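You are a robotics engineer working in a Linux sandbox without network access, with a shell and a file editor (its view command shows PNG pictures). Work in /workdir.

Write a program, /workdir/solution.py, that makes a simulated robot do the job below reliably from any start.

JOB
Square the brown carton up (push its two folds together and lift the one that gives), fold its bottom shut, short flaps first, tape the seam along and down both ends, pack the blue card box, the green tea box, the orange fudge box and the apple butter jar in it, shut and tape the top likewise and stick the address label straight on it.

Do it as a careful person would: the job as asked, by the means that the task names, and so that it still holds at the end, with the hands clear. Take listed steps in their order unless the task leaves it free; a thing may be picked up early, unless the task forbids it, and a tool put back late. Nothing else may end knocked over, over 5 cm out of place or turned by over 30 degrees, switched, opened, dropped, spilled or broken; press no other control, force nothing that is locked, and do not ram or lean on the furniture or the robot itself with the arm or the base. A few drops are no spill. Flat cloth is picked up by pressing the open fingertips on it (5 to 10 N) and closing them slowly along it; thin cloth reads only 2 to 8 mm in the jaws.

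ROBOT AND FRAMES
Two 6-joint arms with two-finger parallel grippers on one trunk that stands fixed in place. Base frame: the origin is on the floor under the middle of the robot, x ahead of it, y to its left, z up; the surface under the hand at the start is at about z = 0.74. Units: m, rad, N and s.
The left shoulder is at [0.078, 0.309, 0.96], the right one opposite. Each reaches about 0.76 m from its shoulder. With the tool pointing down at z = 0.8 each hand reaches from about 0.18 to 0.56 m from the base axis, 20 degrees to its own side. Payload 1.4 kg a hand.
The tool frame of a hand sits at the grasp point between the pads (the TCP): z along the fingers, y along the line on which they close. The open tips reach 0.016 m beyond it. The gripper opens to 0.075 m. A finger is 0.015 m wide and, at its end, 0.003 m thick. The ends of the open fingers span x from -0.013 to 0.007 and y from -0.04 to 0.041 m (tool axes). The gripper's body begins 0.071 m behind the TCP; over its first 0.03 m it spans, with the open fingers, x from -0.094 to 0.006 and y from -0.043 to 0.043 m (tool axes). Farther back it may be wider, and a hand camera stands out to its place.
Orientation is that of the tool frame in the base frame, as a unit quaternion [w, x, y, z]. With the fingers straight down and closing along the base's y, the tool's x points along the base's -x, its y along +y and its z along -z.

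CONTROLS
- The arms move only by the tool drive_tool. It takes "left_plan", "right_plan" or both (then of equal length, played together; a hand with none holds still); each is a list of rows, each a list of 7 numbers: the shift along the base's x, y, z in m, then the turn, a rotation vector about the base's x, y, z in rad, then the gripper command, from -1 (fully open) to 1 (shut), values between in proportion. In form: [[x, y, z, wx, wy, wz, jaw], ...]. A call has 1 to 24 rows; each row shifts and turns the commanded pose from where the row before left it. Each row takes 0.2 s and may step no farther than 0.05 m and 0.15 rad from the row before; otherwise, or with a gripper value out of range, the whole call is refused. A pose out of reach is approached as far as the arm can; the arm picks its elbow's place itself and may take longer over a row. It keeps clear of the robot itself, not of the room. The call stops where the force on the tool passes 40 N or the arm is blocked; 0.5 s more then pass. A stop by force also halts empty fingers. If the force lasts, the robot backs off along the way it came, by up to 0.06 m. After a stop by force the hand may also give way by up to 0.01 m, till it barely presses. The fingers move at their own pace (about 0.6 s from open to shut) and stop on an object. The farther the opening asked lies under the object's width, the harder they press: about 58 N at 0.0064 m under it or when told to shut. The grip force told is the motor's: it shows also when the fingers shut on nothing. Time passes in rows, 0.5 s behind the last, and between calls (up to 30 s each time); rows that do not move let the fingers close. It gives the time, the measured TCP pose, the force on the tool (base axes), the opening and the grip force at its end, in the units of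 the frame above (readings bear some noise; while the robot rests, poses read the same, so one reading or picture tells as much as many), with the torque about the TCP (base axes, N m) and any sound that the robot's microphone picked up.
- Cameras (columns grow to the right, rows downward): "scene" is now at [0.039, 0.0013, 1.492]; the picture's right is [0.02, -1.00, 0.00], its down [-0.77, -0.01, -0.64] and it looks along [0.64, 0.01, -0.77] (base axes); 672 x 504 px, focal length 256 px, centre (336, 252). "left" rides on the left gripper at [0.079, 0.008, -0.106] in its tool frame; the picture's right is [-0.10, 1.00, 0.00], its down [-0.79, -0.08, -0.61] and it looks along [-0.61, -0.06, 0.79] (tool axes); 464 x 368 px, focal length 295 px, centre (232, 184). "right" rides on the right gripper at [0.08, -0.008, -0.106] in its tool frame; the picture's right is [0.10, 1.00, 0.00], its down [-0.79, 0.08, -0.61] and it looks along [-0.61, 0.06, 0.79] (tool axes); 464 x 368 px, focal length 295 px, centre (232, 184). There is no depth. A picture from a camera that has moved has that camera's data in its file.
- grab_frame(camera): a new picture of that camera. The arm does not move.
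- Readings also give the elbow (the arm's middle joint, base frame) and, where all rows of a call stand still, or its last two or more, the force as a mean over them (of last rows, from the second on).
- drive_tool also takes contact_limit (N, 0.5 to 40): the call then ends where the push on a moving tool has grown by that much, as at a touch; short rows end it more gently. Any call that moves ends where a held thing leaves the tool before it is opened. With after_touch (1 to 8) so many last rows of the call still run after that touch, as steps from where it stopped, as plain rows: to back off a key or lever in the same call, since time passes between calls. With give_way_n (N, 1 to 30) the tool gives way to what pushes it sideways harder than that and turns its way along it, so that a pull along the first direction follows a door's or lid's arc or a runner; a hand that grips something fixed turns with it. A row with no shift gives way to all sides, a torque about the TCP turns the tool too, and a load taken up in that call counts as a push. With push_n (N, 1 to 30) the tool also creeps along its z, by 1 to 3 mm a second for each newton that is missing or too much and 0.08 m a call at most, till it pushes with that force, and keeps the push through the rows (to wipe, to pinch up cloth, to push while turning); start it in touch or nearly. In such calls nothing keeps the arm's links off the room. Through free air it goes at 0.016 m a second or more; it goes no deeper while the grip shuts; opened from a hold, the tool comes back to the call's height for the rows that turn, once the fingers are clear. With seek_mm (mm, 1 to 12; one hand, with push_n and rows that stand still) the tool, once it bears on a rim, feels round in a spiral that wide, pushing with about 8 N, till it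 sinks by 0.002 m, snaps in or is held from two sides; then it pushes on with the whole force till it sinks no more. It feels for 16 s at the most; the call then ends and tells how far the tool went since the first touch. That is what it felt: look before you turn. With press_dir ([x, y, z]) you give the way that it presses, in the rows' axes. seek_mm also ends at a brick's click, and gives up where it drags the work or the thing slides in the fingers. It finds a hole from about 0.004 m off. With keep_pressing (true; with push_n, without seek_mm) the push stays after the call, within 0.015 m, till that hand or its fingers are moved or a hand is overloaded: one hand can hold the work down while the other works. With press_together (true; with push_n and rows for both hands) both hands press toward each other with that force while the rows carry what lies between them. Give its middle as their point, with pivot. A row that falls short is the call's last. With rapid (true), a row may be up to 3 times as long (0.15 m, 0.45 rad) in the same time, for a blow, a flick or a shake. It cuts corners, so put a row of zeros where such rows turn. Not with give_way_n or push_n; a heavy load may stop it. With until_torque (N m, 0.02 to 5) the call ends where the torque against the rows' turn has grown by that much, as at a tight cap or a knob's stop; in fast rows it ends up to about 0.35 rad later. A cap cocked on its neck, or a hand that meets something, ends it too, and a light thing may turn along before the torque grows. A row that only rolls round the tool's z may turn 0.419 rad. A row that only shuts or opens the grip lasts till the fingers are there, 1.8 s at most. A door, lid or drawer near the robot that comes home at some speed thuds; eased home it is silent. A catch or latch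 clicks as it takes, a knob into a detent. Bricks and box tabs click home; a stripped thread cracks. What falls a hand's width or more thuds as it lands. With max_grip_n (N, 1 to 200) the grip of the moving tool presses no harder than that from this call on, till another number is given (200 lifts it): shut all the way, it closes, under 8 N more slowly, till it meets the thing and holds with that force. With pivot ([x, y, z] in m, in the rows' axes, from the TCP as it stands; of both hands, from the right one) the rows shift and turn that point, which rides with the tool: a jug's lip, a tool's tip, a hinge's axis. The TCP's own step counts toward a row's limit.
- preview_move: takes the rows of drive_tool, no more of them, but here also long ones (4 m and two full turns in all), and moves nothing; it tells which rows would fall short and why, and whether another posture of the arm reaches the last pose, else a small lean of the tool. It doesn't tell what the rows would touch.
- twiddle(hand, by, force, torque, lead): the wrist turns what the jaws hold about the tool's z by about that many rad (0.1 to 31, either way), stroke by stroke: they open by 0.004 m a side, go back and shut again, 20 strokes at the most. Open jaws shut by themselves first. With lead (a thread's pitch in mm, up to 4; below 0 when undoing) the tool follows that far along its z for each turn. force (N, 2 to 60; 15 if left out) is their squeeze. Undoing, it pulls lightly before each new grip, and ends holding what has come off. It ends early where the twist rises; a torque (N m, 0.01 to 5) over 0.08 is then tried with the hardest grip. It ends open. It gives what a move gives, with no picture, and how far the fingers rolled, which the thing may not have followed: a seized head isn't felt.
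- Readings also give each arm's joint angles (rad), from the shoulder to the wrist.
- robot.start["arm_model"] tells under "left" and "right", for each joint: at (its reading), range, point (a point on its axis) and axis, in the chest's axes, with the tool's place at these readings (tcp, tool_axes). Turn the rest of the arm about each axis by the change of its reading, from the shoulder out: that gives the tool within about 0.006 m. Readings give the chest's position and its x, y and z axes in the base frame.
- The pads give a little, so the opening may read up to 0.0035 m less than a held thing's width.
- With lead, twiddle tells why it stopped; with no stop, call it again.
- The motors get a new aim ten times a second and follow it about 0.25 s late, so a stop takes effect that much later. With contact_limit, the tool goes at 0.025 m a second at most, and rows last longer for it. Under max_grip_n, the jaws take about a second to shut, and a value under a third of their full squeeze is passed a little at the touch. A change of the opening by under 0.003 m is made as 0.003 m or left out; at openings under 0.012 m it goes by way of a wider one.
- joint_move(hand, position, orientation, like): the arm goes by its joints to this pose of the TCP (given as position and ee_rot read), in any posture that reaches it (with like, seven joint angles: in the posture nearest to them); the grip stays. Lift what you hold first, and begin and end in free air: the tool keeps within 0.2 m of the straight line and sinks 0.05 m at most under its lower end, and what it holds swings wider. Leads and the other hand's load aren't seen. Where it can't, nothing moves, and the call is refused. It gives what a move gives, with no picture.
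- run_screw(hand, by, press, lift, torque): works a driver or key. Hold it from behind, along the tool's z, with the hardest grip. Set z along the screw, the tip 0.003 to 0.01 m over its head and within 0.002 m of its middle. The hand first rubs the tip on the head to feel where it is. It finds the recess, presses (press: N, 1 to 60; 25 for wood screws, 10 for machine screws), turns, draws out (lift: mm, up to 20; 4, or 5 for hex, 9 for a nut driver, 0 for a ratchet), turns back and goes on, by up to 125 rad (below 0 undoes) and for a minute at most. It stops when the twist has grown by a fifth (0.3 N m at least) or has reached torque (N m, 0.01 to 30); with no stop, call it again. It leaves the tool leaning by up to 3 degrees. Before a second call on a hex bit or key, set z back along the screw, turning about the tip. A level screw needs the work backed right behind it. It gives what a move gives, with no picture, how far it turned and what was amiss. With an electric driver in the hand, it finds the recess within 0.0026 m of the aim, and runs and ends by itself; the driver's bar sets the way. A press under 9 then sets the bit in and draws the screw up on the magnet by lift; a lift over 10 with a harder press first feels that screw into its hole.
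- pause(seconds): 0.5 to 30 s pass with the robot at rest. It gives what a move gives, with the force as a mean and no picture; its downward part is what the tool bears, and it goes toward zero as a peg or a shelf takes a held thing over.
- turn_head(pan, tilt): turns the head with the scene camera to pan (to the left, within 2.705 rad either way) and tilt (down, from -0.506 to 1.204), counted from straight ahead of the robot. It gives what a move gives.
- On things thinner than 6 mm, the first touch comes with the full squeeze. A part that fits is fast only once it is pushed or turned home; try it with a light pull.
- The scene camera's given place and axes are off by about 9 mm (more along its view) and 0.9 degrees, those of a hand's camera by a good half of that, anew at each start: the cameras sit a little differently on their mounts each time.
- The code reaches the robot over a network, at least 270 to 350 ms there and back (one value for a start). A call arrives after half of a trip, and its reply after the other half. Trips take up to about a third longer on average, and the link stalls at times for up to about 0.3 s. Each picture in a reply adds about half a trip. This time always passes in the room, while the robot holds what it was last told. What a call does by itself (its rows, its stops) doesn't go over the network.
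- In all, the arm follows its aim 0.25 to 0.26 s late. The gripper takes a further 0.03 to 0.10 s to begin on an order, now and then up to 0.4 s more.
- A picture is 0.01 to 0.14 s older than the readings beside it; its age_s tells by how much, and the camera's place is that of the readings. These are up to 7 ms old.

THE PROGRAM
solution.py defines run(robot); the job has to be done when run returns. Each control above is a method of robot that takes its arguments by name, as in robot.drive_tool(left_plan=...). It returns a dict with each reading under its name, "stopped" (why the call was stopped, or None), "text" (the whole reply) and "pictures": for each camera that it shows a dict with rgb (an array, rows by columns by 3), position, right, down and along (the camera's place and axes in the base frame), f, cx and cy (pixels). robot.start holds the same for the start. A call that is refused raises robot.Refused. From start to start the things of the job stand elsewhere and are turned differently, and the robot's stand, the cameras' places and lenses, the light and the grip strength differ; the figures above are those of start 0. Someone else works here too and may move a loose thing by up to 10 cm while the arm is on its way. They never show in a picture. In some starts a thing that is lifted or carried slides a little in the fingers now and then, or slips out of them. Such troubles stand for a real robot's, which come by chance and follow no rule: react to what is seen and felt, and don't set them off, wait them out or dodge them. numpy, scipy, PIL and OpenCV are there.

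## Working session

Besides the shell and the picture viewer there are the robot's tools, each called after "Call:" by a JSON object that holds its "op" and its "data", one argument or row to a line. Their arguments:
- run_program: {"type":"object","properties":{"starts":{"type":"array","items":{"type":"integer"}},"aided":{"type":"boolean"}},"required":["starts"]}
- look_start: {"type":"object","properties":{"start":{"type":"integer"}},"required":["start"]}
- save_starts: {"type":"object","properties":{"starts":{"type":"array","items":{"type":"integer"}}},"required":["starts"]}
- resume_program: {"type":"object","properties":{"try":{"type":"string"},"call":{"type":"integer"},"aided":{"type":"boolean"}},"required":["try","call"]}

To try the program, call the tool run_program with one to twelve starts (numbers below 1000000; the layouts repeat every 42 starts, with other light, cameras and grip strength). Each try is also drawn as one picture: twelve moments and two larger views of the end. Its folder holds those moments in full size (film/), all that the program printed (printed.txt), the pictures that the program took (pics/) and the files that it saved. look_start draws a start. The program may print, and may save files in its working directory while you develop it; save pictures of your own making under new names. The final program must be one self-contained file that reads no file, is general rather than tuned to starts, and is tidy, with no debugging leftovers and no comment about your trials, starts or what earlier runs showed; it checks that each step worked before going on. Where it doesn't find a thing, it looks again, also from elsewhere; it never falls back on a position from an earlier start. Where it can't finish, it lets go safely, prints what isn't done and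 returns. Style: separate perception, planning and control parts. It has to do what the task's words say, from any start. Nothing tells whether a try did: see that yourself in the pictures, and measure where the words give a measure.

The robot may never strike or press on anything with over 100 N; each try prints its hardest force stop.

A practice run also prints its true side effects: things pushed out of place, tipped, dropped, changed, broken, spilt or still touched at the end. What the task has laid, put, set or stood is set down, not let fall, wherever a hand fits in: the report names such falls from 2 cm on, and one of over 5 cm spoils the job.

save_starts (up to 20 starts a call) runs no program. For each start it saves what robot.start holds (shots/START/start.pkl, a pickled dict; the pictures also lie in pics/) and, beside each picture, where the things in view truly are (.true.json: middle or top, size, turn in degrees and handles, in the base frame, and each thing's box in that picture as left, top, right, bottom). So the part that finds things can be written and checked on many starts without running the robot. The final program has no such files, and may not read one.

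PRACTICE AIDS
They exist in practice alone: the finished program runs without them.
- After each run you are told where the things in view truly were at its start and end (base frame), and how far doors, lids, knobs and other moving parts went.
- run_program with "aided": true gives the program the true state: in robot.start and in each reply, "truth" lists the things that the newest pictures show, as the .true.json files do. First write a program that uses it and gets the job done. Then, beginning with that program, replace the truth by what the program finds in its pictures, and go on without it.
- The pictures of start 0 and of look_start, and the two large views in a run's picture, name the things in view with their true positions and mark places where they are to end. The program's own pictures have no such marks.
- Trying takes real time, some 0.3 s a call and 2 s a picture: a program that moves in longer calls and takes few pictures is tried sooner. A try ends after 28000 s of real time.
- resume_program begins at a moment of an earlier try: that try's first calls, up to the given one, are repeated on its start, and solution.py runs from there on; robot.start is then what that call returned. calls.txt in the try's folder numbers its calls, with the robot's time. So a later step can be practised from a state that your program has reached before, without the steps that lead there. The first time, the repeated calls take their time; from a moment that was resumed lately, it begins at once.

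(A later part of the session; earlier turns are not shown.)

```bash
cd /workdir && cat src/50_planning.py src/70_control.py
```

```text
# ======================================================================================
# Planning: paths, reach and clearance
# ======================================================================================

@dataclass
class Path:
    """Course of one spot of a hand, with the tool's axes, the opening and the push at each key.

    Arrays with one more leading axis hold variants of the same course.
    """
    arm: Arm
    points: np.ndarray
    turns: np.ndarray
    gaps: np.ndarray = 0.0
    pushes: np.ndarray = (0, 0, 0)
    spot: np.ndarray = tuple(TIP)
    held: np.ndarray = None             # points, in the tool frame, of what the hand holds

    def __post_init__(self):
        self.spot = np.asarray(self.spot, float)
        shape = np.broadcast_shapes((1,), np.shape(self.points)[:-1], np.shape(self.turns)[:-2],
                                    np.shape(self.gaps), np.shape(self.pushes)[:-1])
        for name, tail in (('points', (3,)), ('turns', (3, 3)), ('gaps', ()), ('pushes', (3,))):
            setattr(self, name, np.broadcast_to(np.asarray(getattr(self, name), float), shape + tail))

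    def __len__(self):
        return len(self.points)

    def __getitem__(self, keys):
        return replace(self, points=self.points[keys], turns=self.turns[keys],
                       gaps=self.gaps[keys], pushes=self.pushes[keys])

    def __add__(self, later):
        """This course and then a later one, both told by the later one's spot."""
        first = replace(self, points=self.tcp() + self.turns @ later.spot)
        return replace(later, **{name: np.concatenate([getattr(first, name), getattr(later, name)])
                                 for name in ('points', 'turns', 'gaps', 'pushes')})

    def tcp(self):
        return self.points - self.turns @ self.spot

    def shifted(self, shift, **changes):
        return replace(self, points=self.points + shift, **changes)

    def within(self, frame):
        """The course, told in a frame or in one frame for each key, in the base frame."""
        return replace(self, points=frame.place(self.points), turns=frame.axes @ self.turns,
                       pushes=turned(frame.axes, self.pushes))

    def joints(self):
        return self.arm.solve(self.tcp(), self.turns)

    def aims(self):
        """Joint angles to command so that the soft joints give the pushes, and their margin."""
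        joints, margin = self.joints()
        if self.pushes.any():
            joints = joints + turned(self.arm.jacobian(joints, self.spot), self.pushes) / Arm.STIFFNESS
            margin = np.minimum(margin, np.minimum(joints - Arm.LOW, Arm.HIGH - joints).min(-1))
        return joints, margin

    def steps(self, step):
        """How many rows each leg between two keys needs."""
        return np.ceil(np.max([length(np.diff(self.points, axis=0)) / step,
                               length(turn_between(self.turns[:-1], self.turns[1:])) / min(0.13, 8 * step),
                               length(np.diff(self.pushes, axis=0)) / 2.5,
                               np.ones(len(self) - 1)], 0) - 1e-6).astype(int)

    def divided(self, counts):
        """The course after its first key, with each leg cut into so many equal parts."""
        leg = np.repeat(np.arange(len(counts)), counts)
        part = np.concatenate([np.arange(1, n + 1) / n for n in counts])[:, None]
        swing = turn_between(self.turns[leg], self.turns[leg + 1]) * part

        def between(values):
            return values[leg] + (values[leg + 1] - values[leg]) * part
        return replace(self, points=between(self.points), turns=turn_of(swing) @ self.turns[leg],
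                       gaps=between(self.gaps[:, None])[:, 0], pushes=between(self.pushes))

    def swept(self):
        """Balls (x, y, z, radius) that the arm fills along the course."""
        centres, radii = self.arm.balls(self.joints()[0], self.gaps.max(), self.held)
        return np.c_[centres.reshape(-1, 3), np.tile(radii, len(self))]


@dataclass
class Room:
    """What an arm has to keep clear of. Finger ends and held things may meet the touched boxes."""
    boxes: list
    touched: list
    balls: list = ()                    # of the other arm: a radius and a tree of centres for each size

    MARGIN = 0.03

    def holding(self, *boxes):
        return replace(self, boxes=[*self.boxes, *boxes])

    def touching(self, *boxes):
        return replace(self, touched=[*self.touched, *boxes])

    def beside(self, *paths):
        """The room with the other arm on the given paths."""
        balls = np.vstack([np.empty((0, 4))] + [path.swept() for path in paths])
        sizes = np.ceil(balls[:, 3] / 0.0045) * 0.0045
        return replace(self, balls=[(balls[sizes == size, 3].max(), cKDTree(balls[sizes == size, :3]))
                                    for size in np.unique(sizes)])

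    def space(self, points):
        """How far points stay from what may not be touched."""
        return np.min([box.distance(points) for box in (PLATFORM, *self.boxes)], 0)

    def clearance(self, arm, joints, gap=0.0, held=None):
        centres, radii = arm.balls(joints, gap, held)
        shy = np.ones(len(radii), bool)
        shy[:FINGER_BALLS] = shy[len(HAND):len(radii) - 10] = False
        least = np.full(centres.shape[:-2], 1.0)
        for boxes, some in (([PLATFORM, TRUNK, *self.boxes], slice(None)), (self.touched, shy)):
            for box in boxes:
                least = np.minimum(least, (box.distance(centres[..., some, :]) - radii[some]).min(-1))
        for radius, tree in self.balls:
            apart = tree.query(centres, distance_upper_bound=radius + 0.09)[0]
            least = np.minimum(least, (apart - radii).min(-1) - radius - 0.008)
        return least

    def route(self, arm, start, goal, gap, held):
        """Postures, ending with the goal, between which the arm can go straight in joint space."""
        if self.touched:
            return replace(self.holding(*self.touched), touched=[]).route(arm, start, goal, gap, held)
        weights = V(0.4, 0.4, 0.3, 0.22, 0.18, 0.12)
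        ends = np.array([start, goal])
        at_ends = self.clearance(arm, ends, gap, held) - 0.002

        def apart(first, second):
            return length((first - second) * weights)

        def free(first, second):
            first, second = np.broadcast_arrays(np.atleast_2d(first), np.atleast_2d(second))
            parts = np.linspace(0, 1, int(apart(first, second).max() / 0.02) + 3)[:, None]
            postures = first[:, None] + (second - first)[:, None] * parts
            wanted = np.minimum(self.MARGIN, (at_ends + 0.15 * apart(postures[..., None, :], ends)).min(-1))
            return (self.clearance(arm, postures, gap, held) >= wanted).all(-1)

        if free(start, goal)[0]:
            return [goal]
        random = np.random.default_rng(0)
        for spread in (0.25, 0.45, 0.7, 0.7):
            vias = start + (goal - start) * random.uniform(-0.2, 1.2, (160, 1)).clip(0, 1)
            vias = vias + spread * (random.normal(size=(160, 6)) - V(0, 0.6, 0.3, 0, 0, 0))
            vias = vias.clip(Arm.LOW + (0.1, 0.5, 0.5, 0.1, 0.4, 0.1), Arm.HIGH - (0.1, 0.1, 0.3, 0.1, 0.4, 0.1))
            vias = vias[(arm.solve(*arm.chain(vias)[:2])[1] > 0.05)
                        & (self.clearance(arm, vias, gap, held) > self.MARGIN)][:60]
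            if not len(vias):
                continue
            first, last = vias[free(start, vias)], vias[free(goal, vias)]
            ways = apart(start, first)[:, None] + apart(first[:, None], last) + apart(last, goal)
            i, j = np.unravel_index(np.argsort(ways, None)[:60], ways.shape)
            for k in np.flatnonzero(free(first[i], last[j]))[:1] if len(i) else ():
                return [first[i[k]], last[j[k]], goal]
        raise Setback(f'the {arm.name} arm finds no free way')


@dataclass
class Plan:
    """The paths of a step, what they cost, and the points through which its things are moved."""
    paths: list = field(default_factory=list)
    cost: float = 0.0
    moved: list = field(default_factory=list)

    def __iter__(self):
        return iter(self.paths)

    def __add__(self, other):
        return Plan(self.paths + other.paths, self.cost + other.cost, self.moved + other.moved)

    def swept(self):
        """Balls (x, y, z, radius) that arms and things fill in this step."""
        return np.vstack([path.swept() for path in self.paths]
                         + [np.c_[points.reshape(-1, 3), np.zeros(points.size // 3)] for points in self.moved])


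def choices(*values):
    """Every combination of the values given, as columns that broadcast against a path's keys."""
    return np.array(list(itertools.product(*values)), float).T[..., None]


def tightness(clearance):
    return np.where(clearance > 0, 6 * np.maximum(1 - clearance / Room.MARGIN, 0) ** 2, np.inf)


def choose(costs, *phases):
    """The variant that is best in reach, clearance and its own cost over phases of room and path."""
    arm = phases[0][1].arm
    margin = np.min([path.aims()[1].min(-1) for _, path in phases], 0)
    costs = np.ravel(costs) + 4 * np.maximum(1 - margin / 0.25, 0) ** 2
    order = [i for i in np.argsort(costs) if margin[i] > 0.02]
    choice, lowest = None, np.inf
    for some in (order[i:i + 12] for i in range(0, len(order), 12)):
        if costs[some[0]] >= lowest - 0.1:
            break
        clear = np.min([room.clearance(arm, path[some].joints()[0], path.gaps.max(), path.held).min(-1)
                        for room, path in phases], 0)
        total = costs[some] + tightness(clear)
        if total.min() < lowest:
            choice, lowest = some[total.argmin()], total.min()
    if choice is None:
        raise Setback(f'the {arm.name} hand has no {"room" if order else "reach"} for the move')
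    return Plan([path[choice] for _, path in phases], lowest)


def sweep(room, points):
    """The plan of moving a thing through the given points."""
    cost = float(tightness(room.space(points).min()))
    if cost == np.inf:
        raise Setback('there is no room to move the thing')
    return Plan([], cost, [points])


def cheapest(options, planner, compare=10):
    """The best option and its plan among the first few, by their own costs, that can be planned."""
    plans, trouble = [], Setback('there is no place for the move')
    for cost, option in sorted(options, key=lambda pair: pair[0]):
        try:
            plans.append((option, planner(option) + Plan(cost=cost)))
        except Setback as setback:
            trouble = setback
        if len(plans) == compare:
            break
    if not plans:
        raise trouble
    return min(plans, key=lambda pair: pair[1].cost)


def by_either_hand(planner):
    return cheapest([(0, arm) for arm in ARMS], planner)[1]


# ======================================================================================
# Control
# ======================================================================================

class Driver:
    """Moves the arms along paths. A push is made by aiming beyond the place with the soft joints."""

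    def __init__(self, robot):
        self.robot = robot
        self.reading = dict(robot.start)
        self.heard = []
        self.aim, self.key, self.bias, self.give = {}, {}, {}, {}
        self.load = dict.fromkeys(ARMS)         # weight and its centre in the tool frame
        for arm in ARMS:
            self.restart(arm, self.gap(arm))

    def joints(self, arm):
        return np.array(self.reading[f'{arm.name}_joint angles'])[[0, 1, 3, 4, 5, 6]]

    def pose(self, arm):
        return Frame(*arm.chain(self.joints(arm))[:2])

    def read_pose(self, arm):
        """The pose as the robot reckons it, in which its rows count."""
        w, x, y, z = self.reading[f'{arm.name}_ee_rot']
        return Frame(V(*self.reading[f'{arm.name}_position']), Rotation.from_quat([x, y, z, w]).as_matrix())

    def gap(self, arm):
        return self.reading[f'{arm.name}_finger_gap']

    def where(self, arm, spot=TIP):
        return self.pose(arm).place(spot)

    def here(self, arm):
        """The hand's measured pose as a path of one key."""
        key, pose = self.key[arm], self.pose(arm)
        return replace(key, points=pose.place(key.spot), turns=pose.axes, pushes=NIL)

    def error(self, arm):
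        """From where the hand's spot is to where it should be."""
        key = self.key[arm]
        return key.points[0] - self.where(arm, key.spot)

    def restart(self, arm, gap, held=None):
        pose = self.pose(arm)
        self.aim[arm] = self.read_pose(arm)
        self.key[arm] = Path(arm, pose.place(TIP), pose.axes, gap, held=held)
        self.bias[arm] = self.give[arm] = NIL

    def call(self, name, **arguments):
        try:
            reply = getattr(self.robot, name)(**arguments)
        except self.robot.Refused as refusal:
            raise Setback(f'{name} was refused: {refusal}') from None
        self.reading.update(reply)
        if reply.get('heard'):
            self.heard.append(reply['heard'])
        return reply

    def pause(self, seconds):
        self.call('pause', seconds=seconds)

    def command(self, paths, **options):
        """Send the keys of the paths, which are close together, as rows."""
        courses = {}
        for path in paths:
            arm = path.arm
            joints = replace(path, pushes=path.pushes + self.bias[arm]).aims()[0]
            if self.load[arm]:
                weight, centre = self.load[arm]
                joints = joints + weight * arm.jacobian(path.joints()[0], centre)[..., 2] / Arm.STIFFNESS
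            tcp, turns = arm.ideal(joints.clip(Arm.LOW + (0.02, 0.02, 0.4, 0.02, 0.1, 0.02), Arm.HIGH - 0.02))[:2]
            courses[arm] = (Path(arm, self.aim[arm].origin, self.aim[arm].axes, path.gaps[0], spot=NIL)
                            + Path(arm, tcp, turns, path.gaps, spot=NIL))
        counts = np.max([course.steps(0.048) for course in courses.values()], 0)
        courses = {arm: course[:1] + course.divided(counts) for arm, course in courses.items()}
        for first in range(0, counts.sum(), 24):
            plans = {}
            for arm, course in courses.items():
                part = course[first:first + 25]
                plans[f'{arm.name}_plan'] = np.c_[np.diff(part.points, axis=0),
                                                  turn_between(part.turns[:-1], part.turns[1:]),
                                                  np.clip(1 - 2 * part.gaps[1:] / OPEN, -1, 1)].tolist()
            reply = self.call('drive_tool', **plans, **options)
            for arm, course in courses.items():
                last = min(first + 24, len(course) - 1)
                self.aim[arm] = Frame(course.points[last], course.turns[last])
            if reply['stopped'] or 'out of reach' in reply['text']:
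                for path in paths:
                    self.restart(path.arm, self.key[path.arm].gaps[0], path.held)
                raise Setback(reply['stopped'] or 'an arm fell short')
        for path in paths:
            self.key[path.arm] = path[-1:].shifted(-self.give[path.arm])

    def follow(self, *paths, step=0.02, every=200, steer=(), press=(), guard=None):
        """Go along the paths together, looking at the readings after every so many rows.

        Arms in steer are brought back to their paths. Arms in press are steered across their push
        and go along it as far as it takes to keep it up. A lag over guard ends the move.
        """
        courses = [self.key[path.arm] + path for path in paths]
        if any(course[1:].joints()[1].min() < -0.02 for course in courses):
            raise Setback('the move is out of reach')
        counts = np.max([course.steps(step) for course in courses], 0)
        courses = [course.divided(counts) for course in courses]
        for first in range(0, counts.sum(), every):
            self.command([course[first:first + every].shifted(self.give[course.arm]) for course in courses])
            for path in paths:
                if guard and length(self.error(path.arm)) > guard:
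                    raise Setback(f'the {path.arm.name} hand met something')
                if path.arm in steer or path.arm in press:
                    self.correct(path.arm, path.arm in press)

    def correct(self, arm, pressing=False):
        key, error = self.key[arm], self.error(arm)
        directions = np.eye(3)
        self.give[arm] = NIL
        if pressing and length(key.pushes[0]) > 1:
            normal, *across = np.linalg.svd(key.pushes)[2]
            directions = np.array(across)
            self.give[arm] = -normal * np.clip(error @ normal, -0.025, 0.025)
        jacobian = arm.jacobian(self.joints(arm), key.spot) @ directions.T
        softness = jacobian.T @ (jacobian / Arm.STIFFNESS[:, None])
        bias = self.bias[arm] + 0.6 * np.linalg.solve(softness, directions @ error) @ directions
        self.bias[arm] = bias * min(1, (4 if pressing else 7) / max(length(bias), 1e-9))

    def settle(self, *arms, within=0.0015, tries=5):
        """Work off what friction leaves between free hands and their places."""
        for _ in range(tries):
            off = [arm for arm in arms if length(self.error(arm)) > within]
            if not off:
                break
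            for arm in off:
                self.correct(arm)
            self.command([self.key[arm] for arm in off])

    def relax(self, *arms):
        """Stop pushing and stay where the hands are."""
        for arm in arms:
            self.bias[arm] = self.give[arm] = NIL
            self.key[arm] = replace(self.here(arm), pushes=self.key[arm].pushes)
        self.follow(*[self.here(arm) for arm in arms])

    def grip(self, arm, gap, force=200):
        """Move the fingers alone and tell the opening that they come to."""
        self.key[arm] = replace(self.key[arm], gaps=gap)
        jaw = float(np.clip(1 - 2 * gap / OPEN, -1, 1))
        self.call('drive_tool', **{f'{arm.name}_plan': [[0] * 6 + [jaw]]}, max_grip_n=force)
        return self.gap(arm)

    def back_off(self, arm, distance=0.05):
        """Draw the hand back and up, or as much of that as it can reach."""
        here = replace(self.here(arm), held=None)
        back = -here.turns[0][:, 2]
        ways = [here.shifted(distance * way / length(way)) for way in (back + UP, UP, back + 0.3 * UP, back)]
        self.follow(max(ways, key=lambda way: min(way.joints()[1][0], 0.1)), step=0.015)

    def travel(self, path, room):
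        """Go through free air to the first key of a path."""
        arm, goal = path.arm, replace(path[:1], pushes=NIL)
        room = room.beside(self.here(other(arm)))
        gap = max(goal.gaps[0], self.gap(arm)) if goal.held is None else self.gap(arm)
        postures = [self.joints(arm), *room.route(arm, self.joints(arm), goal.joints()[0][0], gap, goal.held)]
        stride = 0.11 if goal.held is None else 0.07
        joints = np.concatenate([[*np.linspace(a, b, int(np.abs(b - a).max() / stride) + 2)[1:], b]
                                 for a, b in zip(postures, postures[1:])])
        tcp, turns = arm.chain(joints)[:2]
        self.bias[arm] = self.give[arm] = NIL
        self.command([replace(goal, points=tcp + turns @ goal.spot, turns=turns)])
        pose, aim = self.read_pose(arm), self.aim[arm]
        off, skew = pose.origin - aim.origin, turn_between(aim.axes, pose.axes)
        if goal.held is None and length(off) < 0.04:
            share = 0.9 if length(off) > 0.008 or length(skew) > 0.06 else 0.3
            self.aim[arm] = Frame(aim.origin + share * off, turn_of(share * skew) @ aim.axes)
```

```bash
cd /workdir && cat src/75_eye.py src/hook.py e_job.py build.py; python build.py e_job.py 067 "fold the b" "PEEK='fold,tape'" "STOP='tape the bottom'"
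```

```text
class Eye:
    """Takes the pictures and keeps the scene up to date."""

    HEAD = ((0, 1.05), (-0.4, 0.95), (0.4, 0.95))

    def __init__(self, driver):
        self.driver = driver
        self.calibration = Calibration()
        self.scene = self.head = None

    def picture(self, camera):
        return self.driver.call('grab_frame', camera=camera)['pictures'][camera]

    def view(self, head=HEAD[0]):
        """A new view by the scene camera, in which the robot and what it holds count as not seen."""
        if head != self.head:
            self.driver.call('turn_head', pan=head[0], tilt=head[1])
            self.head = head
        picture = self.picture('scene')
        self.mount = Camera.of(picture)
        view = View(self.calibration.camera(self.mount), picture['rgb'])
        view.hidden |= view.mask([PLATFORM.corners()], 2)
        for arm in ARMS:
            view.hide(*arm.balls(self.driver.joints(arm), self.driver.gap(arm), self.driver.key[arm].held))
        return view

    def hand_view(self, arm):
        picture = self.picture(arm.name)
        camera, read, true = Camera.of(picture), self.driver.read_pose(arm), self.driver.pose(arm)
        view = View(replace(camera, origin=true.place(read.local(camera.origin)),
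                            axes=true.axes @ read.axes.T @ camera.axes), picture['rgb'])
        centres, radii = arm.balls(self.driver.joints(arm), self.driver.gap(arm))
        view.hide(centres[:len(HAND) - 5], radii[:len(HAND) - 5] - 0.004)
        return view

    def find(self, name, finder, view):
        """What the finder finds in the given view or, failing that, in new ones."""
        for head in (None, *self.HEAD):
            if thing := finder(self.view(head) if head else view):
                return thing
        raise Setback(f'the {name} is not to be seen')

    def calibrate(self):
        """Show each fingertip to the scene camera in the postures that tell most."""
        driver, calibration, empty = self.driver, self.calibration, self.view()
        table = self.find('table', find_table, empty)
        leaflet = self.find('leaflet', lambda view: find_leaflet(view, table), empty)
        room = Room([table.frame.box((0, -0.7, 0), (0.7, 0.7, 0.075)), *leaflet.boxes()], [])
        empty.hidden |= ~empty.mask(table.hulls())
        for arm in ARMS:
            postures, seen = showing_postures(arm, empty, room.beside(driver.here(other(arm)))), 0
            while seen < 8 and len(postures):
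                joints = postures[np.linalg.det(calibration.doubt(self.mount, arm, postures)).argmax()]
                postures = postures[length(postures - joints) > 0.4]
                driver.travel(posture(arm, joints), room)
                view, sighting = self.view(), (self.mount, arm, driver.joints(arm))
                reach = int(3.5 * np.sqrt(calibration.doubt(*sighting).diagonal().max())) + 2
                if (pixel := find_fingertip(view, empty, driver.pose(arm), reach)) is not None:
                    calibration.add(pixel, *sighting)
                    seen += 1
            driver.travel(posture(arm, Arm.PARKED), room)

    def survey(self):
        view = self.view()
        table = self.find('table', find_table, view)
        leaflet = self.find('leaflet', lambda view: find_leaflet(view, table), view)
        scene = self.scene = Scene(table, leaflet, brown_print(view, leaflet))
        scene.feeder = self.thing(Feeder(0, 0, 0), view)
        scene.gun = self.thing(Gun(0, 0, 0), view)
        scene.goods = {good.name: self.thing(good, view) for good in GOODS}
        self.carton([Carton(0.45, -0.15, 0)], view=view)
        return scene

    def thing(self, thing, view=None):
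        """Where a good, the feeder or the gun is now."""
        def finder(view):
            covered = view.mask(self.scene.leaflet.hulls())
            return find_thing(view, thing, lambda place: self.scene.table.inset(place) > 0
                              and not covered[view.pixels(place)])
        return self.find(thing.name, finder, view or self.view())

    def carton(self, shapes, view=None, **free):
        self.scene.carton = self.find('carton', lambda view: find_carton(view, self.scene, shapes, free),
                                      view or self.view())
        return self.scene.carton

    def confirm(self, thing, arm=None):
        """Make sure, with the hands at it, that a thing has not been moved."""
        self.view()
        if arm:
            self.hand_view(arm)


import pickle,base64,zlib,time,io,traceback
np.set_printoptions(precision=1,suppress=True,linewidth=200)
CHECK=None; STOP=None; ORACLE=True; TRIES=1; TILT=''; PEEK=''; FINE=''
class Dev:
    def __init__(s,robot):
        s.robot=robot; s.start=robot.start; s.Refused=robot.Refused; s.n=CHECK[1] if CHECK else 0; s.log=[]; s.calls=[]; s.last=dict(robot.start); s.truth={}; s.note=''; s.checks={}; s.job=None
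    def __getattr__(s,name):
        def f(**k):
            r=getattr(s.robot,name)(**k); s.n+=1; s.last.update(r)
            if 'out of reach' in r.get('text',''): print(r['text'][:330])
            if r.get('truth'): s.truth={t['name']:t for t in r['truth']}
            s.calls.append((s.n,name,{a:b for a,b in r.items() if a not in('pictures','truth','text')},s.note))
            if name=='grab_frame':
                d={a:b for a,b in s.last.items() if a not in('pictures','arm_model','text')}; p=dict(r['pictures'][k['camera']])
                p['rgb']=cv2.imencode('.png',p['rgb'])[1]; d.update(pic=p,camera=k['camera'],n=s.n,note=s.note)
                if s.job: d['state']=dumps(dict(scene=s.job.eye.scene,unknowns=s.job.eye.calibration.unknowns,errors=[a.errors for a in ARMS],key=s.job.driver.key))
                s.log.append(d)
            return r
        return f
    def save(s):
        pickle.dump(s.log,open('log.pkl','wb')); pickle.dump(s.calls,open('calls.pkl','wb')); pickle.dump(s.checks,open('checks.pkl','wb'))
def dumps(obj):
    class P(pickle.Pickler):
        def persistent_id(s,o):
            if isinstance(o,Arm): return o.name.upper()
            if isinstance(o,Dev): return 'ROBOT'
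            if isinstance(o,type) and globals().get(o.__name__) is o and o.__module__==Arm.__module__: return o.__name__
    f=io.BytesIO(); P(f).dump(obj); return zlib.compress(f.getvalue())
def loads(blob):
    class U(pickle.Unpickler):
        def persistent_load(s,k): return globals()[k]
    return U(io.BytesIO(zlib.decompress(blob))).load()
def true_carton(T,like):
    sides=['back','right','front','left'] if like.tail_shut else ['front','right','back','left']; lead,tail=('top','bottom') if like.tail_shut else ('bottom','top')
    now=lambda k:T.get('brown carton '+k,{}).get('now'); ch={}
    if now('left wall') is not None: sh=now('left wall')
    elif now('back wall') is not None: sh=180-now('back wall')
    elif now('right wall') is not None: sh=now('right wall')
    else: sh=like.shear if not like.tail_shut else 90
    ch['shear']=180-sh if like.tail_shut else sh
    for k,s in zip(('near','right','far','left'),sides):
        if now(f'{s} {lead} flap') is not None: ch[k]=now(f'{s} {lead} flap')
    best=None
    for standing in(False,True):
        c=replace(like,standing=standing,**ch); o=replace(c,x=0,y=0,yaw=0); P=o.panels(); A=[];B=[]
        for i,s in enumerate(sides):
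            hinge=P[4+i,:2].mean(0); wall=P[i]; ax=wall[3]-wall[0]; ax=ax/length(ax); top=wall[2:].mean(0)
            for k,p in((f'{s} {lead} flap',hinge),(f'{s} {tail} flap',top-ax*(.101-.004*(i%2))),(f'{s} wall',top-ax*.0505)):
                t=T.get('brown carton '+k)
                if t: A.append(p); B.append(t['pivot'] if 'flap' in k else t['centre'])
        w=P[sides.index('front')]; ax=(w[3]-w[0])/length(w[3]-w[0]); mid=w[2:].mean(0)-ax*.0505; u=(w[1]-w[0])/length(w[1]-w[0]); I=T.get('brown carton inside')
        if 'brown carton' in T: A.append(mid); B.append(T['brown carton']['centre'])
        if len(A)<4 and I:
            p=mid+.0817*np.cross(ax,u)+.045*ax*(-1 if like.tail_shut else 1); yaw=like.yaw+wrapped(I['yaw']+90-like.yaw,180)
            for k in(-.1,.1): A.append(p+V(0,k,0)); B.append(I['top']+Rz(yaw)@V(0,k,0))
        elif len(A)==1:
            yaw=like.yaw+wrapped(T['brown carton']['yaw']+90-like.yaw,180); A=[mid+V(0,k,0) for k in(-.1,.1)]; B=[B[0]+Rz(yaw)@V(0,k,0) for k in(-.1,.1)]
        if len(A)<2: return None,9
        A,B=np.array(A),np.array(B); r=least_squares(lambda q:(Frame.level(*q,0).place(A)-B).ravel(),[like.x,like.y,like.yaw],x_scale=[1,1,300]); e=np.abs(r.fun).max()
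        if best is None or e<best[1]: best=replace(c,x=r.x[0],y=r.x[1],yaw=r.x[2]),e
        if standing and len(A)>3:
            R=Rotation.align_vectors(B-B.mean(0),A-A.mean(0))[0].as_matrix(); foot=B.mean(0)+R@(V(-.083,0,TABLE_Z)-A.mean(0)); global TILT
            TILT='ypr %d,%d,%d'%tuple(Rotation.from_matrix(R).as_euler('ZYX',degrees=True))+' foot %d,%d,%d'%tuple((foot-TABLE_Z*UP)*1000)
    return best
def true_thing(T,like):
    if isinstance(like,Good) and like.name in T: t=T[like.name]; return replace(like,x=t['centre'][0],y=t['centre'][1],yaw=0 if like.round else t['yaw'])
    if isinstance(like,Gun) and 'red tape gun' in T: t=T['red tape gun']; c=V(*t['centre'])+Rz(t['yaw'])@V(.1405,-.0495,0); return Gun(c[0],c[1],t['yaw'])
    if isinstance(like,Feeder) and 'address label' in T: t=T['address label']; c=V(*t['centre'])+Rz(t['yaw']+90)@V(.026,0,0); return Feeder(c[0],c[1],t['yaw']+90)
def brief(c): return '%.0f %.0f %.0f'%(c.x*1000,c.y*1000,c.yaw)+(' %s s%.0f [%.0f %.0f %.0f %.0f]'%('up' if c.standing else 'ly',c.shear,c.near,c.right,c.far,c.left) if isinstance(c,Carton) else '')
def diff(a,b): return 'none' if a is None else '%.0f,%.0f,%.0f'%((a.x-b.x)*1000,(a.y-b.y)*1000,wrapped(a.yaw-b.yaw,180))
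class DevEye(Eye):
    def thing(s,thing,view=None):
        try: seen=Eye.thing(s,thing,view)
        except Setback: seen=None
        t=true_thing(ROBOT.truth,thing)
        if t and (seen is None or seen.apart(t)>.006 or abs(wrapped(seen.yaw-t.yaw,180))>4 and not getattr(t,'round',0)): print(' ~',thing.name[:5],diff(seen,t))
        if seen is None and not(ORACLE and t): raise Setback('not seen')
        return t if ORACLE and t else seen
    def carton(s,shapes,view=None,**free):
        try: seen=Eye.carton(s,shapes,view,**free)
        except Setback: seen=None
        t,e=true_carton(ROBOT.truth,replace(shapes[0],shear=seen.shear) if seen and free else shapes[0])
        if t: print(' C',brief(t),'res%.0f'%(e*1000) if e>.004 else '','~',diff(seen,t),'s%.0f'%seen.shear if seen and free else '')
        if seen is None and not(ORACLE and t): raise Setback('not seen')
        if ORACLE and t:
            like=seen if seen and seen.standing==t.standing else shapes[0]
            s.scene.carton=replace(like,x=t.x,y=t.y,yaw=t.yaw,standing=t.standing,shear=t.shear if free else like.shear)
        return s.scene.carton
    def confirm(s,thing,arm=None):
        Eye.confirm(s,thing,arm)
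        if isinstance(thing,Carton):
            t,e=true_carton(ROBOT.truth,thing)
            if t: print(' c',brief(t),'res%.0f'%(e*1000) if e>.004 else '')
def peek(d,tag,arms):
    ROBOT.grab_frame(camera='scene'); S=ROBOT.job.scene; t,e=true_carton(ROBOT.truth,S.carton); W=S.carton.frame.axes
    o=' '.join(a.name[0]+str(np.int32(np.round(W.T@d.error(a)*1000))).replace(' ',',').replace(',,',',').replace(',,',',').replace('[,','[') for a in arms)
    print('  ',ROBOT.n,tag,o,(brief(t) if e<.012 else TILT) if t else '','res%.0f'%(e*1000) if t and .012>e>.004 else '',*extra(d),*d.heard[-1:]); 
def extra(d):
    T=ROBOT.truth; S=ROBOT.job.scene; rim=S.carton.rim
    if d.load[RIGHT] and 'red tape gun' in T:
        t=T['red tape gun']; G=d.pose(RIGHT).axes@GUN_GRASP.axes.T; v=V(*t['centre'])-t['handles'][0]; a=G@V(.0935,.017,0); G=turn_of(np.cross(a,v)/length(a)/length(v))@G
        c=true_carton(T,S.carton)[0]; rim=c.rim if c else rim; p=rim.local(V(*t['centre'])+G@V(.1405,-.0495,0))
        yield 'roller %d,%d,%d'%tuple(p*1000)+' off %d,%d,%d'%tuple(1000*rim.axes.T@(rim.place(p)-d.where(RIGHT,d.key[RIGHT].spot)))
    if ROBOT.note.startswith('pack'):
        t=T.get(ROBOT.note[9:])
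        if t: yield 'good %d,%d,%d'%tuple(1000*S.carton.frame.local(V(*t['centre'])))+' y%d t%d'%(wrapped(t['yaw']-S.carton.yaw-90,180),t['tilt'])
    if ROBOT.note.startswith('stick') and 'address label' in T:
        t=T['address label']; yield 'label %d,%d,%d'%tuple(1000*rim.local(V(*t['centre'])))+' y%d t%d'%(wrapped(t['yaw']-S.carton.yaw,180),t['tilt'])
def on(names): return any(ROBOT.note.startswith(k) for k in names.split(',') if k)
_follow,_command=Driver.follow,Driver.command
def follow(s,*paths,**k):
    import sys
    line=sys._getframe(1); s.inside=True
    try: _follow(s,*paths,**k)
    finally:
        s.inside=False
        if on(PEEK) and line.f_code.co_name!='relax': peek(s,([n for n,v in line.f_locals.items() if v is paths[0]]+['.'])[0],[p.arm for p in paths])
def command(s,paths,**k):
    _command(s,paths,**k)
    if on(FINE) and getattr(s,'inside',0): peek(s,'-',[p.arm for p in paths])
Driver.follow,Driver.command=follow,command
class DevJob(Job):
    def attempt(s,name,step):
        if s.skip and name!=s.skip: return True
        s.skip=None; ROBOT.note=name; s.driver.reading.pop('pictures',0); s.driver.reading.pop('truth',0); s.driver.reading.pop('arm_model',0)
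        ROBOT.checks[name]=(ROBOT.n,dumps((s,[a.errors for a in ARMS])))
        if name==STOP: raise KeyboardInterrupt
        print('#',name,ROBOT.n,'%.0fs'%ROBOT.last['time']); s.TRIES=TRIES
        return Job.attempt(s,name,step)
    def recover(s):
        if TRIES>1: Job.recover(s)
def run(robot):
    global ROBOT
    ROBOT=Dev(robot)
    if CHECK:
        job,errors=loads(base64.b64decode(CHECK[2])); job.skip=CHECK[0]
        for a,e in zip(ARMS,errors): a.errors=e
    else:
        job=DevJob(ROBOT); job.skip=None; job.eye=DevEye(job.driver)
    ROBOT.job=job
    try: job.run()
    except KeyboardInterrupt: pass
    except Exception: print(traceback.format_exc()[-900:])
    ROBOT.save()
"""build.py [dev_file [RUN STEP] [NAME=value ..]] : solution.py = src parts (+ dev hook, + checkpoint of an earlier run)"""
import sys,glob,base64,pickle
code=''.join(open(f).read() for f in sorted(glob.glob('/workdir/src/[0-9]*.py')))
open('/workdir/core.py','w').write(code+'\n\n'+open('/workdir/src/hook.py').read())
sets=[a for a in sys.argv[1:] if '=' in a]; args=[a for a in sys.argv[1:] if '=' not in a]
if args:
    code+='\n\n'+open('/workdir/src/hook.py').read()+open(args[0]).read()+'\n'+'\n'.join(sets)+'\n'
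    if len(args)>1:
        d=sorted(glob.glob('/workdir/runs/%s*'%args[1]))[-1]; C=pickle.load(open(d+'/checks.pkl','rb'))
        name,=[k for k in C if k.startswith(args[2])]
        n,blob=C[name]; code+='\nCHECK=(%r,%d,%r)\n'%(name,n,base64.b64encode(blob).decode()); print('resume',d.split('/')[-1],'call',n,len(blob))
open('/workdir/solution.py','w').write(code); compile(code,'s','exec')
resume 067_start19 call 127 88162
```

Call:
{"op": "resume_program", "data": {
  "try": "067_start19",
  "call": 127,
  "aided": true
}}

```text
start 19: the program ran to its end; ended at 485 s after 103 calls; force stops 0; side effects: care carton back bottom is still touched; care carton front bottom is still touched; picture: runs/068_start19/film.png
truly, at the start (base frame, m): blue card box middle [0.434, 0.144, 0.75], turned -100.0 degrees; brown carton inside top [0.404, -0.172, 0.823], turned -87.0 degrees; green tea box middle [0.302, 0.18, 0.759], turned 10.0 degrees; orange fudge box middle [0.436, 0.259, 0.755], turned 123.0 degrees; apple butter jar middle [0.615, 0.021, 0.764], turned 136.0 degrees; address label middle [0.565, 0.14, 0.815], turned -90.0 degrees; brown carton left bottom flap middle [0.36, -0.144, 0.748], turned to 0.0 degrees (shut 90.0, open 0.0); brown carton front bottom flap middle [0.358, -0.174, 0.742], turned to 0.0 degrees (shut 90.0, open 0.0); brown carton left wall middle [0.447, -0.14, 0.748], turned to 2.0 degrees (shut 90.0, open 0.0); brown carton back bottom flap middle [0.364, -0.334, 0.751], turned to 0.0 degrees (shut 90.0, open 0.0); brown carton back wall middle [0.456, -0.33, 0.751], turned to 178.0 degrees (shut 90.0, open 0.0); brown carton left top flap middle [0.535, -0.136, 0.748], turned to 0.0 degrees (shut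 90.0, open 0.0); brown carton front top flap middle [0.54, -0.166, 0.742], turned to 0.0 degrees (shut 90.0, open 0.0); brown carton back top flap middle [0.547, -0.326, 0.751], turned to 0.0 degrees (shut 90.0, open 0.0); red tape gun middle [0.434, -0.536, 0.769], turned 10.0 degrees; leaflet middle [0.759, -0.22, 0.873], turned -90.0 degrees
truly, at the end (base frame, m): brown carton middle [0.386, -0.182, 0.871], turned -52.0 degrees; blue card box middle [0.434, 0.144, 0.75], turned -100.0 degrees; brown carton inside top [0.45, -0.132, 0.916], turned -52.0 degrees; green tea box middle [0.302, 0.18, 0.759], turned 10.0 degrees; orange fudge box middle [0.436, 0.259, 0.755], turned 123.0 degrees; brown carton left bottom flap middle [0.406, -0.073, 0.918], turned to 90.0 degrees (shut 90.0, open 0.0); brown carton left wall middle [0.38, -0.041, 0.871], turned to 91.7 degrees (shut 90.0, open 0.0); brown carton front bottom flap middle [0.418, -0.157, 0.922], turned to 90.3 degrees (shut 90.0, open 0.0); brown carton back bottom flap middle [0.48, -0.102, 0.922], turned to 90.3 degrees (shut 90.0, open 0.0); brown carton left top flap middle [0.38, -0.041, 0.784], turned to -0.0 degrees (shut 90.0, open 0.0); brown carton front top flap middle [0.387, -0.181, 0.78], turned to 1.3 degrees (shut 90.0, open 0.0); label feeder middle [0.591, 0.14, 0.777], turned -90.0 degrees; leaflet middle [0.759, -0.22, 0.873], turned -90.0 degrees
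truly, parts that move: brown carton left bottom flap turns from 90 (shut) to 0 (open) degrees: 0 at the start, 0 to 113.8 on the way, 90 at the end; brown carton front bottom flap turns from 90 (shut) to 0 (open) degrees: 0 at the start, 0 to 90.4 on the way, 90.3 at the end; brown carton left wall turns from 90 (shut) to 0 (open) degrees: 2 at the start, 2 to 135 on the way, 91.7 at the end; brown carton back bottom flap turns from 90 (shut) to 0 (open) degrees: 0 at the start, -2 to 90.3 on the way, 90.3 at the end; brown carton back wall turns from 90 (shut) to 0 (open) degrees: 178 at the start, 45 to 178 on the way, 88.3 at the end; brown carton left top flap turns from 90 (shut) to 0 (open) degrees: 0 at the start, 0 to 0 on the way, -0 at the end; brown carton front top flap turns from 90 (shut) to 0 (open) degrees: 0 at the start, 0 to 2.2 on the way, 1.3 at the end; brown carton back top flap turns from 90 (shut) to 0 (open) degrees: 0 at the start, 0 to 2.6 on the way, 0.2 at the end
# fold the bottom shut 127 345s
 C 441 -106 34 up s86 [0 0 0 0]  ~ -5,3,0 
 c 440 -104 34 up s88 [-0 1 0 1] 
   134 take r[0,-1,1] 440 -104 34 up s88 [-0 1 0 1] 
   137 slide r[0,0,0] 434 -110 36 up s90 [-0 1 0 1] 
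   141 turn r[0,0,-1] 435 -112 36 up s89 [-0 0 0 1] 
 C 435 -112 36 up s89 [-0 45 0 1]  ~ -4,-1,-0 
   145 left_in l[-1,-2,1] 436 -112 36 up s89 [-0 45 0 1] 
   158 path l[2,-4,10] r[-1,0,-4] 438 -116 36 up s88 [-0 45 0 102] res7
   160 left_hold l[-1,-7,11] 437 -116 36 up s88 [-0 45 0 114] res7
   163 let_go r[2,0,3] 438 -115 36 up s88 [-0 27 0 114] res7
   166 right_in r[1,-2,0] 438 -115 37 up s88 [-0 27 0 114] res7
   176 right_fold r[-2,7,-3] 440 -116 37 up s88 [-0 80 -0 112] 
   185 bend r[-1,1,-2] 440 -115 37 up s88 [-0 150 -0 112] 
   189 right_out r[0,-1,0] 440 -115 37 up s88 [-0 92 -0 112] 
 c 439 -116 37 up s88 [-0 92 -0 112] 
   193 near_in r[1,-1,0] 439 -116 37 up s88 [-0 92 -0 112] 
   205 path r[3,-9,7] l[-2,-2,11] 442 -119 37 up s91 [90 92 -0 111] 
   207 near_hold r[5,-9,10] 442 -119 37 up s91 [90 92 -0 111] 
   212 far_in l[1,-1,-2] 447 -128 37 up s91 [90 92 -0 90] 
   225 path l[6,-4,1] r[7,4,9] 448 -130 38 up s92 [90 90 90 90] 
   227 hold l[1,-5,3] 448 -130 38 up s92 [90 90 90 90] 
   230 near_out r[1,-2,4] 449 -129 38 up s92 [90 90 90 90]
```

```bash
cd /workdir && python build.py e_job.py 068 "tape the b" "PEEK='tape'" "STOP='lay it on its side'"
```

```text
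resume 068_start19 call 230 88632
```

View /workdir/runs/068_start19/film.png

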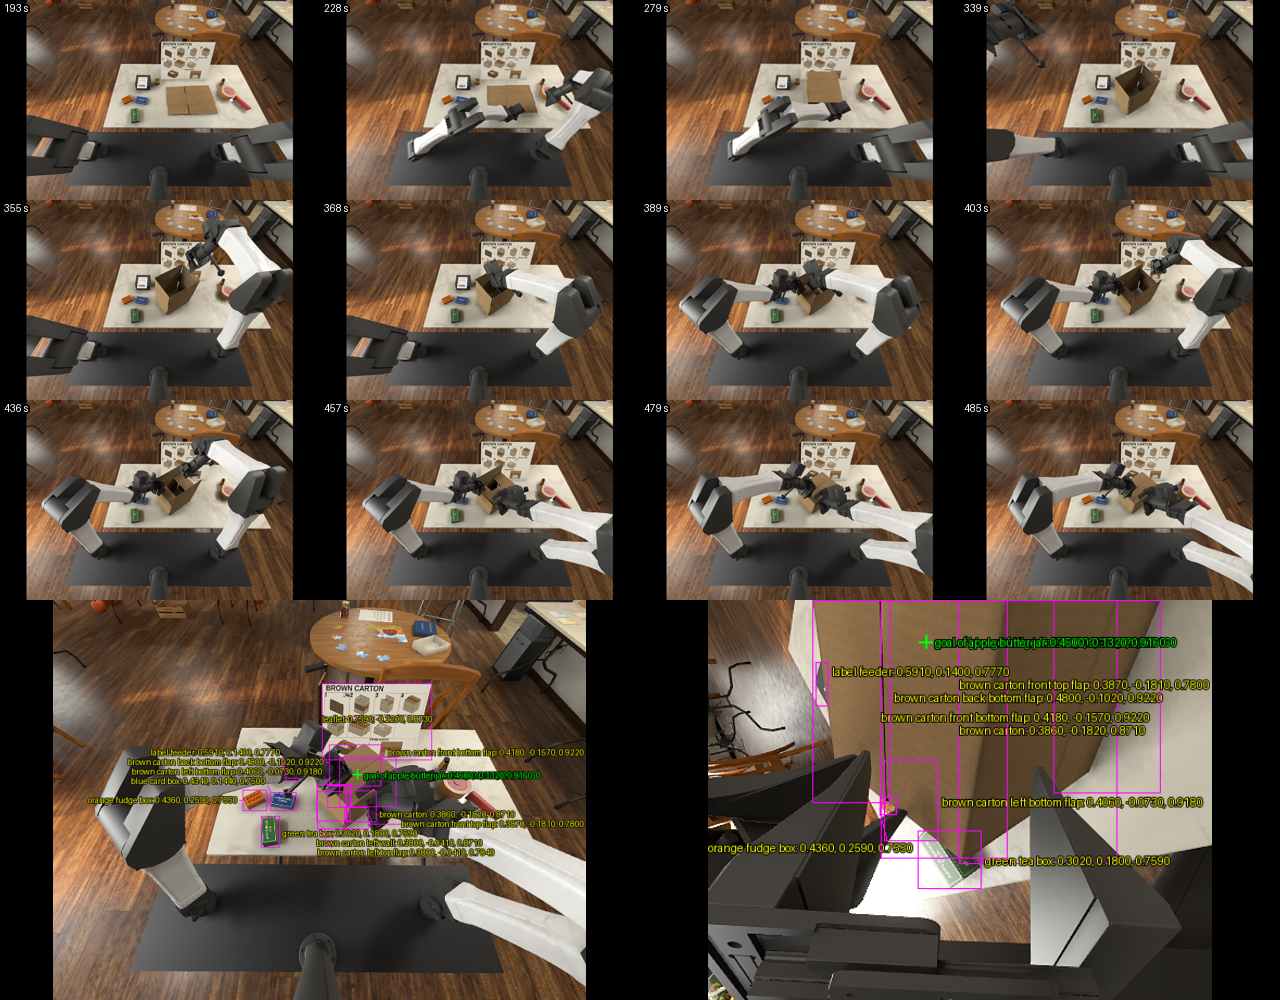

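Call:
{"op": "resume_program", "data": {
  "try": "068_start19",
  "call": 230,
  "aided": true
}}

```text
start 19: the program ran to its end; ended at 515 s after 15 calls; force stops 0; side effects: care carton back bottom is still touched; care carton front bottom is still touched; picture: runs/069_start19/film.png
truly, at the start (base frame, m): blue card box middle [0.434, 0.144, 0.75], turned -100.0 degrees; brown carton inside top [0.404, -0.172, 0.823], turned -87.0 degrees; green tea box middle [0.302, 0.18, 0.759], turned 10.0 degrees; orange fudge box middle [0.436, 0.259, 0.755], turned 123.0 degrees; apple butter jar middle [0.615, 0.021, 0.764], turned 136.0 degrees; address label middle [0.565, 0.14, 0.815], turned -90.0 degrees; brown carton left bottom flap middle [0.36, -0.144, 0.748], turned to 0.0 degrees (shut 90.0, open 0.0); brown carton front bottom flap middle [0.358, -0.174, 0.742], turned to 0.0 degrees (shut 90.0, open 0.0); brown carton left wall middle [0.447, -0.14, 0.748], turned to 2.0 degrees (shut 90.0, open 0.0); brown carton back bottom flap middle [0.364, -0.334, 0.751], turned to 0.0 degrees (shut 90.0, open 0.0); brown carton back wall middle [0.456, -0.33, 0.751], turned to 178.0 degrees (shut 90.0, open 0.0); brown carton left top flap middle [0.535, -0.136, 0.748], turned to 0.0 degrees (shut 90.0, open 0.0); brown carton front top flap middle [0.54, -0.166, 0.742], turned to 0.0 degrees (shut 90.0, open 0.0); brown carton back top flap middle [0.547, -0.326, 0.751], turned to 0.0 degrees (shut 90.0, open 0.0); red tape gun middle [0.434, -0.536, 0.769], turned 10.0 degrees; leaflet middle [0.759, -0.22, 0.873], turned -90.0 degrees
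truly, at the end (base frame, m): brown carton middle [0.386, -0.182, 0.871], turned -52.0 degrees; blue card box middle [0.434, 0.144, 0.75], turned -100.0 degrees; brown carton inside top [0.45, -0.132, 0.916], turned -52.0 degrees; green tea box middle [0.302, 0.18, 0.759], turned 10.0 degrees; orange fudge box middle [0.436, 0.259, 0.755], turned 123.0 degrees; brown carton left bottom flap middle [0.406, -0.073, 0.919], turned to 89.1 degrees (shut 90.0, open 0.0); brown carton left wall middle [0.38, -0.041, 0.871], turned to 91.7 degrees (shut 90.0, open 0.0); brown carton back bottom flap middle [0.482, -0.101, 0.936], turned to 70.2 degrees (shut 90.0, open 0.0); brown carton front bottom flap middle [0.417, -0.158, 0.934], turned to 72.7 degrees (shut 90.0, open 0.0); brown carton right bottom flap middle [0.492, -0.187, 0.917], turned to 91.7 degrees (shut 90.0, open 0.0); brown carton left top flap middle [0.38, -0.041, 0.784], turned to -0.0 degrees (shut 90.0, open 0.0); red tape gun middle [0.54, -0.66, 0.769], turned 67.0 degrees; brown carton front top flap middle [0.387, -0.181, 0.78], turned to 1.3 degrees (shut 90.0, open 0.0); label feeder middle [0.591, 0.14, 0.777], turned -90.0 degrees; leaflet middle [0.759, -0.22, 0.873], turned -90.0 degrees
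truly, parts that move: brown carton left bottom flap turns from 90 (shut) to 0 (open) degrees: 0 at the start, 0 to 113.8 on the way, 89.1 at the end; brown carton front bottom flap turns from 90 (shut) to 0 (open) degrees: 0 at the start, 0 to 90.4 on the way, 72.7 at the end; brown carton left wall turns from 90 (shut) to 0 (open) degrees: 2 at the start, 2 to 91.7 on the way, 91.7 at the end; brown carton back bottom flap turns from 90 (shut) to 0 (open) degrees: 0 at the start, -0.4 to 90.3 on the way, 70.2 at the end; brown carton back wall turns from 90 (shut) to 0 (open) degrees: 178 at the start, 88.3 to 178 on the way, 88.3 at the end; brown carton left top flap turns from 90 (shut) to 0 (open) degrees: 0 at the start, 0 to 0 on the way, -0 at the end; brown carton front top flap turns from 90 (shut) to 0 (open) degrees: 0 at the start, 0 to 2.2 on the way, 1.3 at the end; brown carton back top flap turns from 90 (shut) to 0 (open) degrees: 0 at the start, 0 to 2.6 on the way, 0.6 at the end
# tape the bottom 230 485s
 C 449 -129 38 up s92 [90 90 90 90]  ~ -5,1,-0 
   240 take r[0,-1,0] 449 -129 38 up s92 [90 90 90 90] 
   244 lift r[0,-2,5] 449 -129 38 up s92 [90 90 90 90]  roller -121,-419,-62 off 190,-44,0
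Trying to tape the bottom: stopped in row 6 (right hand): the held thing left the tool; the commanded pose is now the measured one.
Not done: tape the bottom; lay it on its side; stand it upright; pack the blue card box; pack the green tea box; pack the apple butter jar; pack the orange fudge box; fold the top shut; tape the top; stick the label on; put the tape gun back.
```

```bash
cd /workdir && ls runs/069_start19 runs/069_start19/pics runs/069_start19/film; tail -20 runs/069_start19/calls.txt | cut -c1-260; cat near.py tr.py dv.py
```

```text
runs/069_start19:
calls.pkl
calls.txt
checks.pkl
film
film.png
log.pkl
pics
printed.txt
solution.py

runs/069_start19/film:
00_344s.png
01_363s.png
02_382s.png
03_403s.png
04_431s.png
05_455s.png
06_485s.png
07_495s.png
08_500s.png
09_506s.png
10_511s.png
11_515s.png

runs/069_start19/pics:
272_scene.json
272_scene.png
275_scene.json
275_scene.png
277_scene.json
277_scene.png
278_right.json
278_right.png
282_scene.json
282_scene.png
286_scene.json
286_scene.png
226 480.8 s drive_tool
227 481.1 s grab_frame
228 483.2 s drive_tool
229 484.8 s drive_tool
230 485.1 s grab_frame
231 491.0 s drive_tool
232 494.9 s drive_tool
233 495.3 s grab_frame
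234 500.1 s drive_tool
235 500.4 s grab_frame
236 501.0 s grab_frame
237 502.8 s drive_tool
238 504.5 s drive_tool
239 505.5 s drive_tool
240 505.8 s grab_frame
241 507.5 s drive_tool
242 508.6 s drive_tool
243 510.4 s drive_tool
244 510.8 s grab_frame
245 514.6 s drive_tool
"""near.py RUN n.. : hands against the true carton at the logged pictures"""
import sys,core
from dv import *
from core import *
core.ROBOT=None
for e in next(logs(sys.argv[1]))[1]:
    if str(e['n']) not in sys.argv[2:]: continue
    S=loads(e['state'])
    for a,x in zip(ARMS,S['errors']): a.errors=x
    c,res=true_carton({t['name']:t for t in e['truth']},S['scene'].carton); print(e['n'],brief(c),'res %.0f'%(res*1000))
    for a in ARMS:
        q=joints(e,a); ce,ra=a.balls(q,e[a.name+'_finger_gap']); p,R=a.chain(q)[:2]; o=[]
        for nm,b in zip('N R F L n r f l'.split(),c.boxes()):
            d=b.distance(ce)-ra
            if d.min()<.006: o.append('%s%.0f@%s'%(nm,d.min()*1000,np.int32(HAND[d.argmin(),:3]*1000) if d.argmin()<len(HAND) else 'arm'))
        print(' ',a.name[0],np.int32(1000*c.rim.local(p+R@TIP)),'z',(c.rim.axes.T@R[:,2]*100).astype(int),'x',(c.rim.axes.T@R[:,0]*100).astype(int),*o,'F',np.int32(c.rim.axes.T@e[a.name+'_force']))
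"""tr.py RUN n0 n1 [arm] : tip places over calls"""
import sys
from dv import *
import core
from core import *
d=sorted(glob.glob('/workdir/runs/%s*'%sys.argv[1]))[-1]; C=pickle.load(open(d+'/calls.pkl','rb')); L=pickle.load(open(d+'/log.pkl','rb'))
core.ROBOT=None; S=loads(L[-1]['state'])
for a,x in zip(ARMS,S['errors']): a.errors=x
for n,name,r,*x in C:
    if int(sys.argv[2])<=n<=int(sys.argv[3]) and 'left_position' in r:
        o='%d %.0fs'%(n,r['time'])
        for a in ARMS:
            if len(sys.argv)>4 and sys.argv[4]!=a.name[0]: continue
            p,R=a.chain(joints(r,a))[:2]; o+=' | %s'%np.int32((p+R@TIP)*1000)+' F%s g%.0f'%(np.int32(r[a.name+'_force']),r[a.name+'_finger_gap']*1000)
            if len(x)>1 and x[1]: o+=' e%s'%np.int32((x[1][a.name]-p-R@x[2][a.name])*1000)
        print(o,r.get('stopped') or '',r.get('heard') or '')
import pickle,glob,cv2,numpy as np
def logs(run,start='*'):
    for d in sorted(glob.glob(f'/workdir/runs/{run}_start{start}'),key=lambda d:int(d.split('start')[1])):
        try: L=pickle.load(open(d+'/log.pkl','rb'))
        except FileNotFoundError: continue
        for e in L: e['pic']['rgb']=cv2.imdecode(e['pic']['rgb'],1); e['T']={t['name']:t for t in e.get('truth') or []}
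        yield int(d.split('start')[1]),L
def mont(ims,c,name='a'):
    ims=list(ims)
    while len(ims)%c: ims.append(ims[0]*0)
    cv2.imwrite(f'/workdir/v/{name}.png',np.vstack([np.hstack(ims[i:i+c]) for i in range(0,len(ims),c)])[...,::-1])
def pose(e,a):
    from core import Frame,V,Rotation
    w,x,y,z=e[a.name+'_ee_rot']; return Frame(V(*e[a.name+'_position']),Rotation.from_quat([x,y,z,w]).as_matrix())
def joints(e,a): return np.array(e[a.name+'_joint angles'])[[0,1,3,4,5,6]]
np.set_printoptions(precision=1,suppress=True,linewidth=200)
def view_of(e):
    """the view and state that the program had at a logged picture"""
    import core as c
    c.ROBOT=None; S=c.loads(e['state']); cam=c.Camera.of(e['pic']); C=c.Calibration(); C.unknowns=S['unknowns']
    for a,x in zip(c.ARMS,S['errors']): a.errors=x
    if e['camera']=='scene':
        v=c.View(C.camera(cam),e['pic']['rgb']); v.hidden|=v.mask([c.PLATFORM.corners()],2)
        for a in c.ARMS: v.hide(*a.balls(joints(e,a),e[a.name+'_finger_gap'],S['key'][a].held))
    else:
        a=c.LEFT if e['camera']=='left' else c.RIGHT; read=pose(e,a); true=c.Frame(*a.chain(joints(e,a))[:2])
        v=c.View(c.replace(cam,origin=true.place(read.local(cam.origin)),axes=true.axes@read.axes.T@cam.axes),e['pic']['rgb'])
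        x,r=a.balls(joints(e,a),e[a.name+'_finger_gap']); v.hide(x[:len(c.HAND)-5],r[:len(c.HAND)-5]-.004)
    return v,S['scene']
def overlay(v,rgb,things,z=2,dim=True):
    im=cv2.resize(rgb,None,fx=z,fy=z,interpolation=cv2.INTER_CUBIC)
    if dim: m=cv2.resize(np.uint8(v.hidden),None,fx=z,fy=z)>0; im[m]=im[m]//2+np.uint8([0,0,60])
    for t,col in things:
        for h in (t.hulls() if t else []): cv2.polylines(im,[cv2.convexHull(np.int32((v.project(h)+.5)*z*16-8))],True,col,1,cv2.LINE_AA,4)
    return im
```

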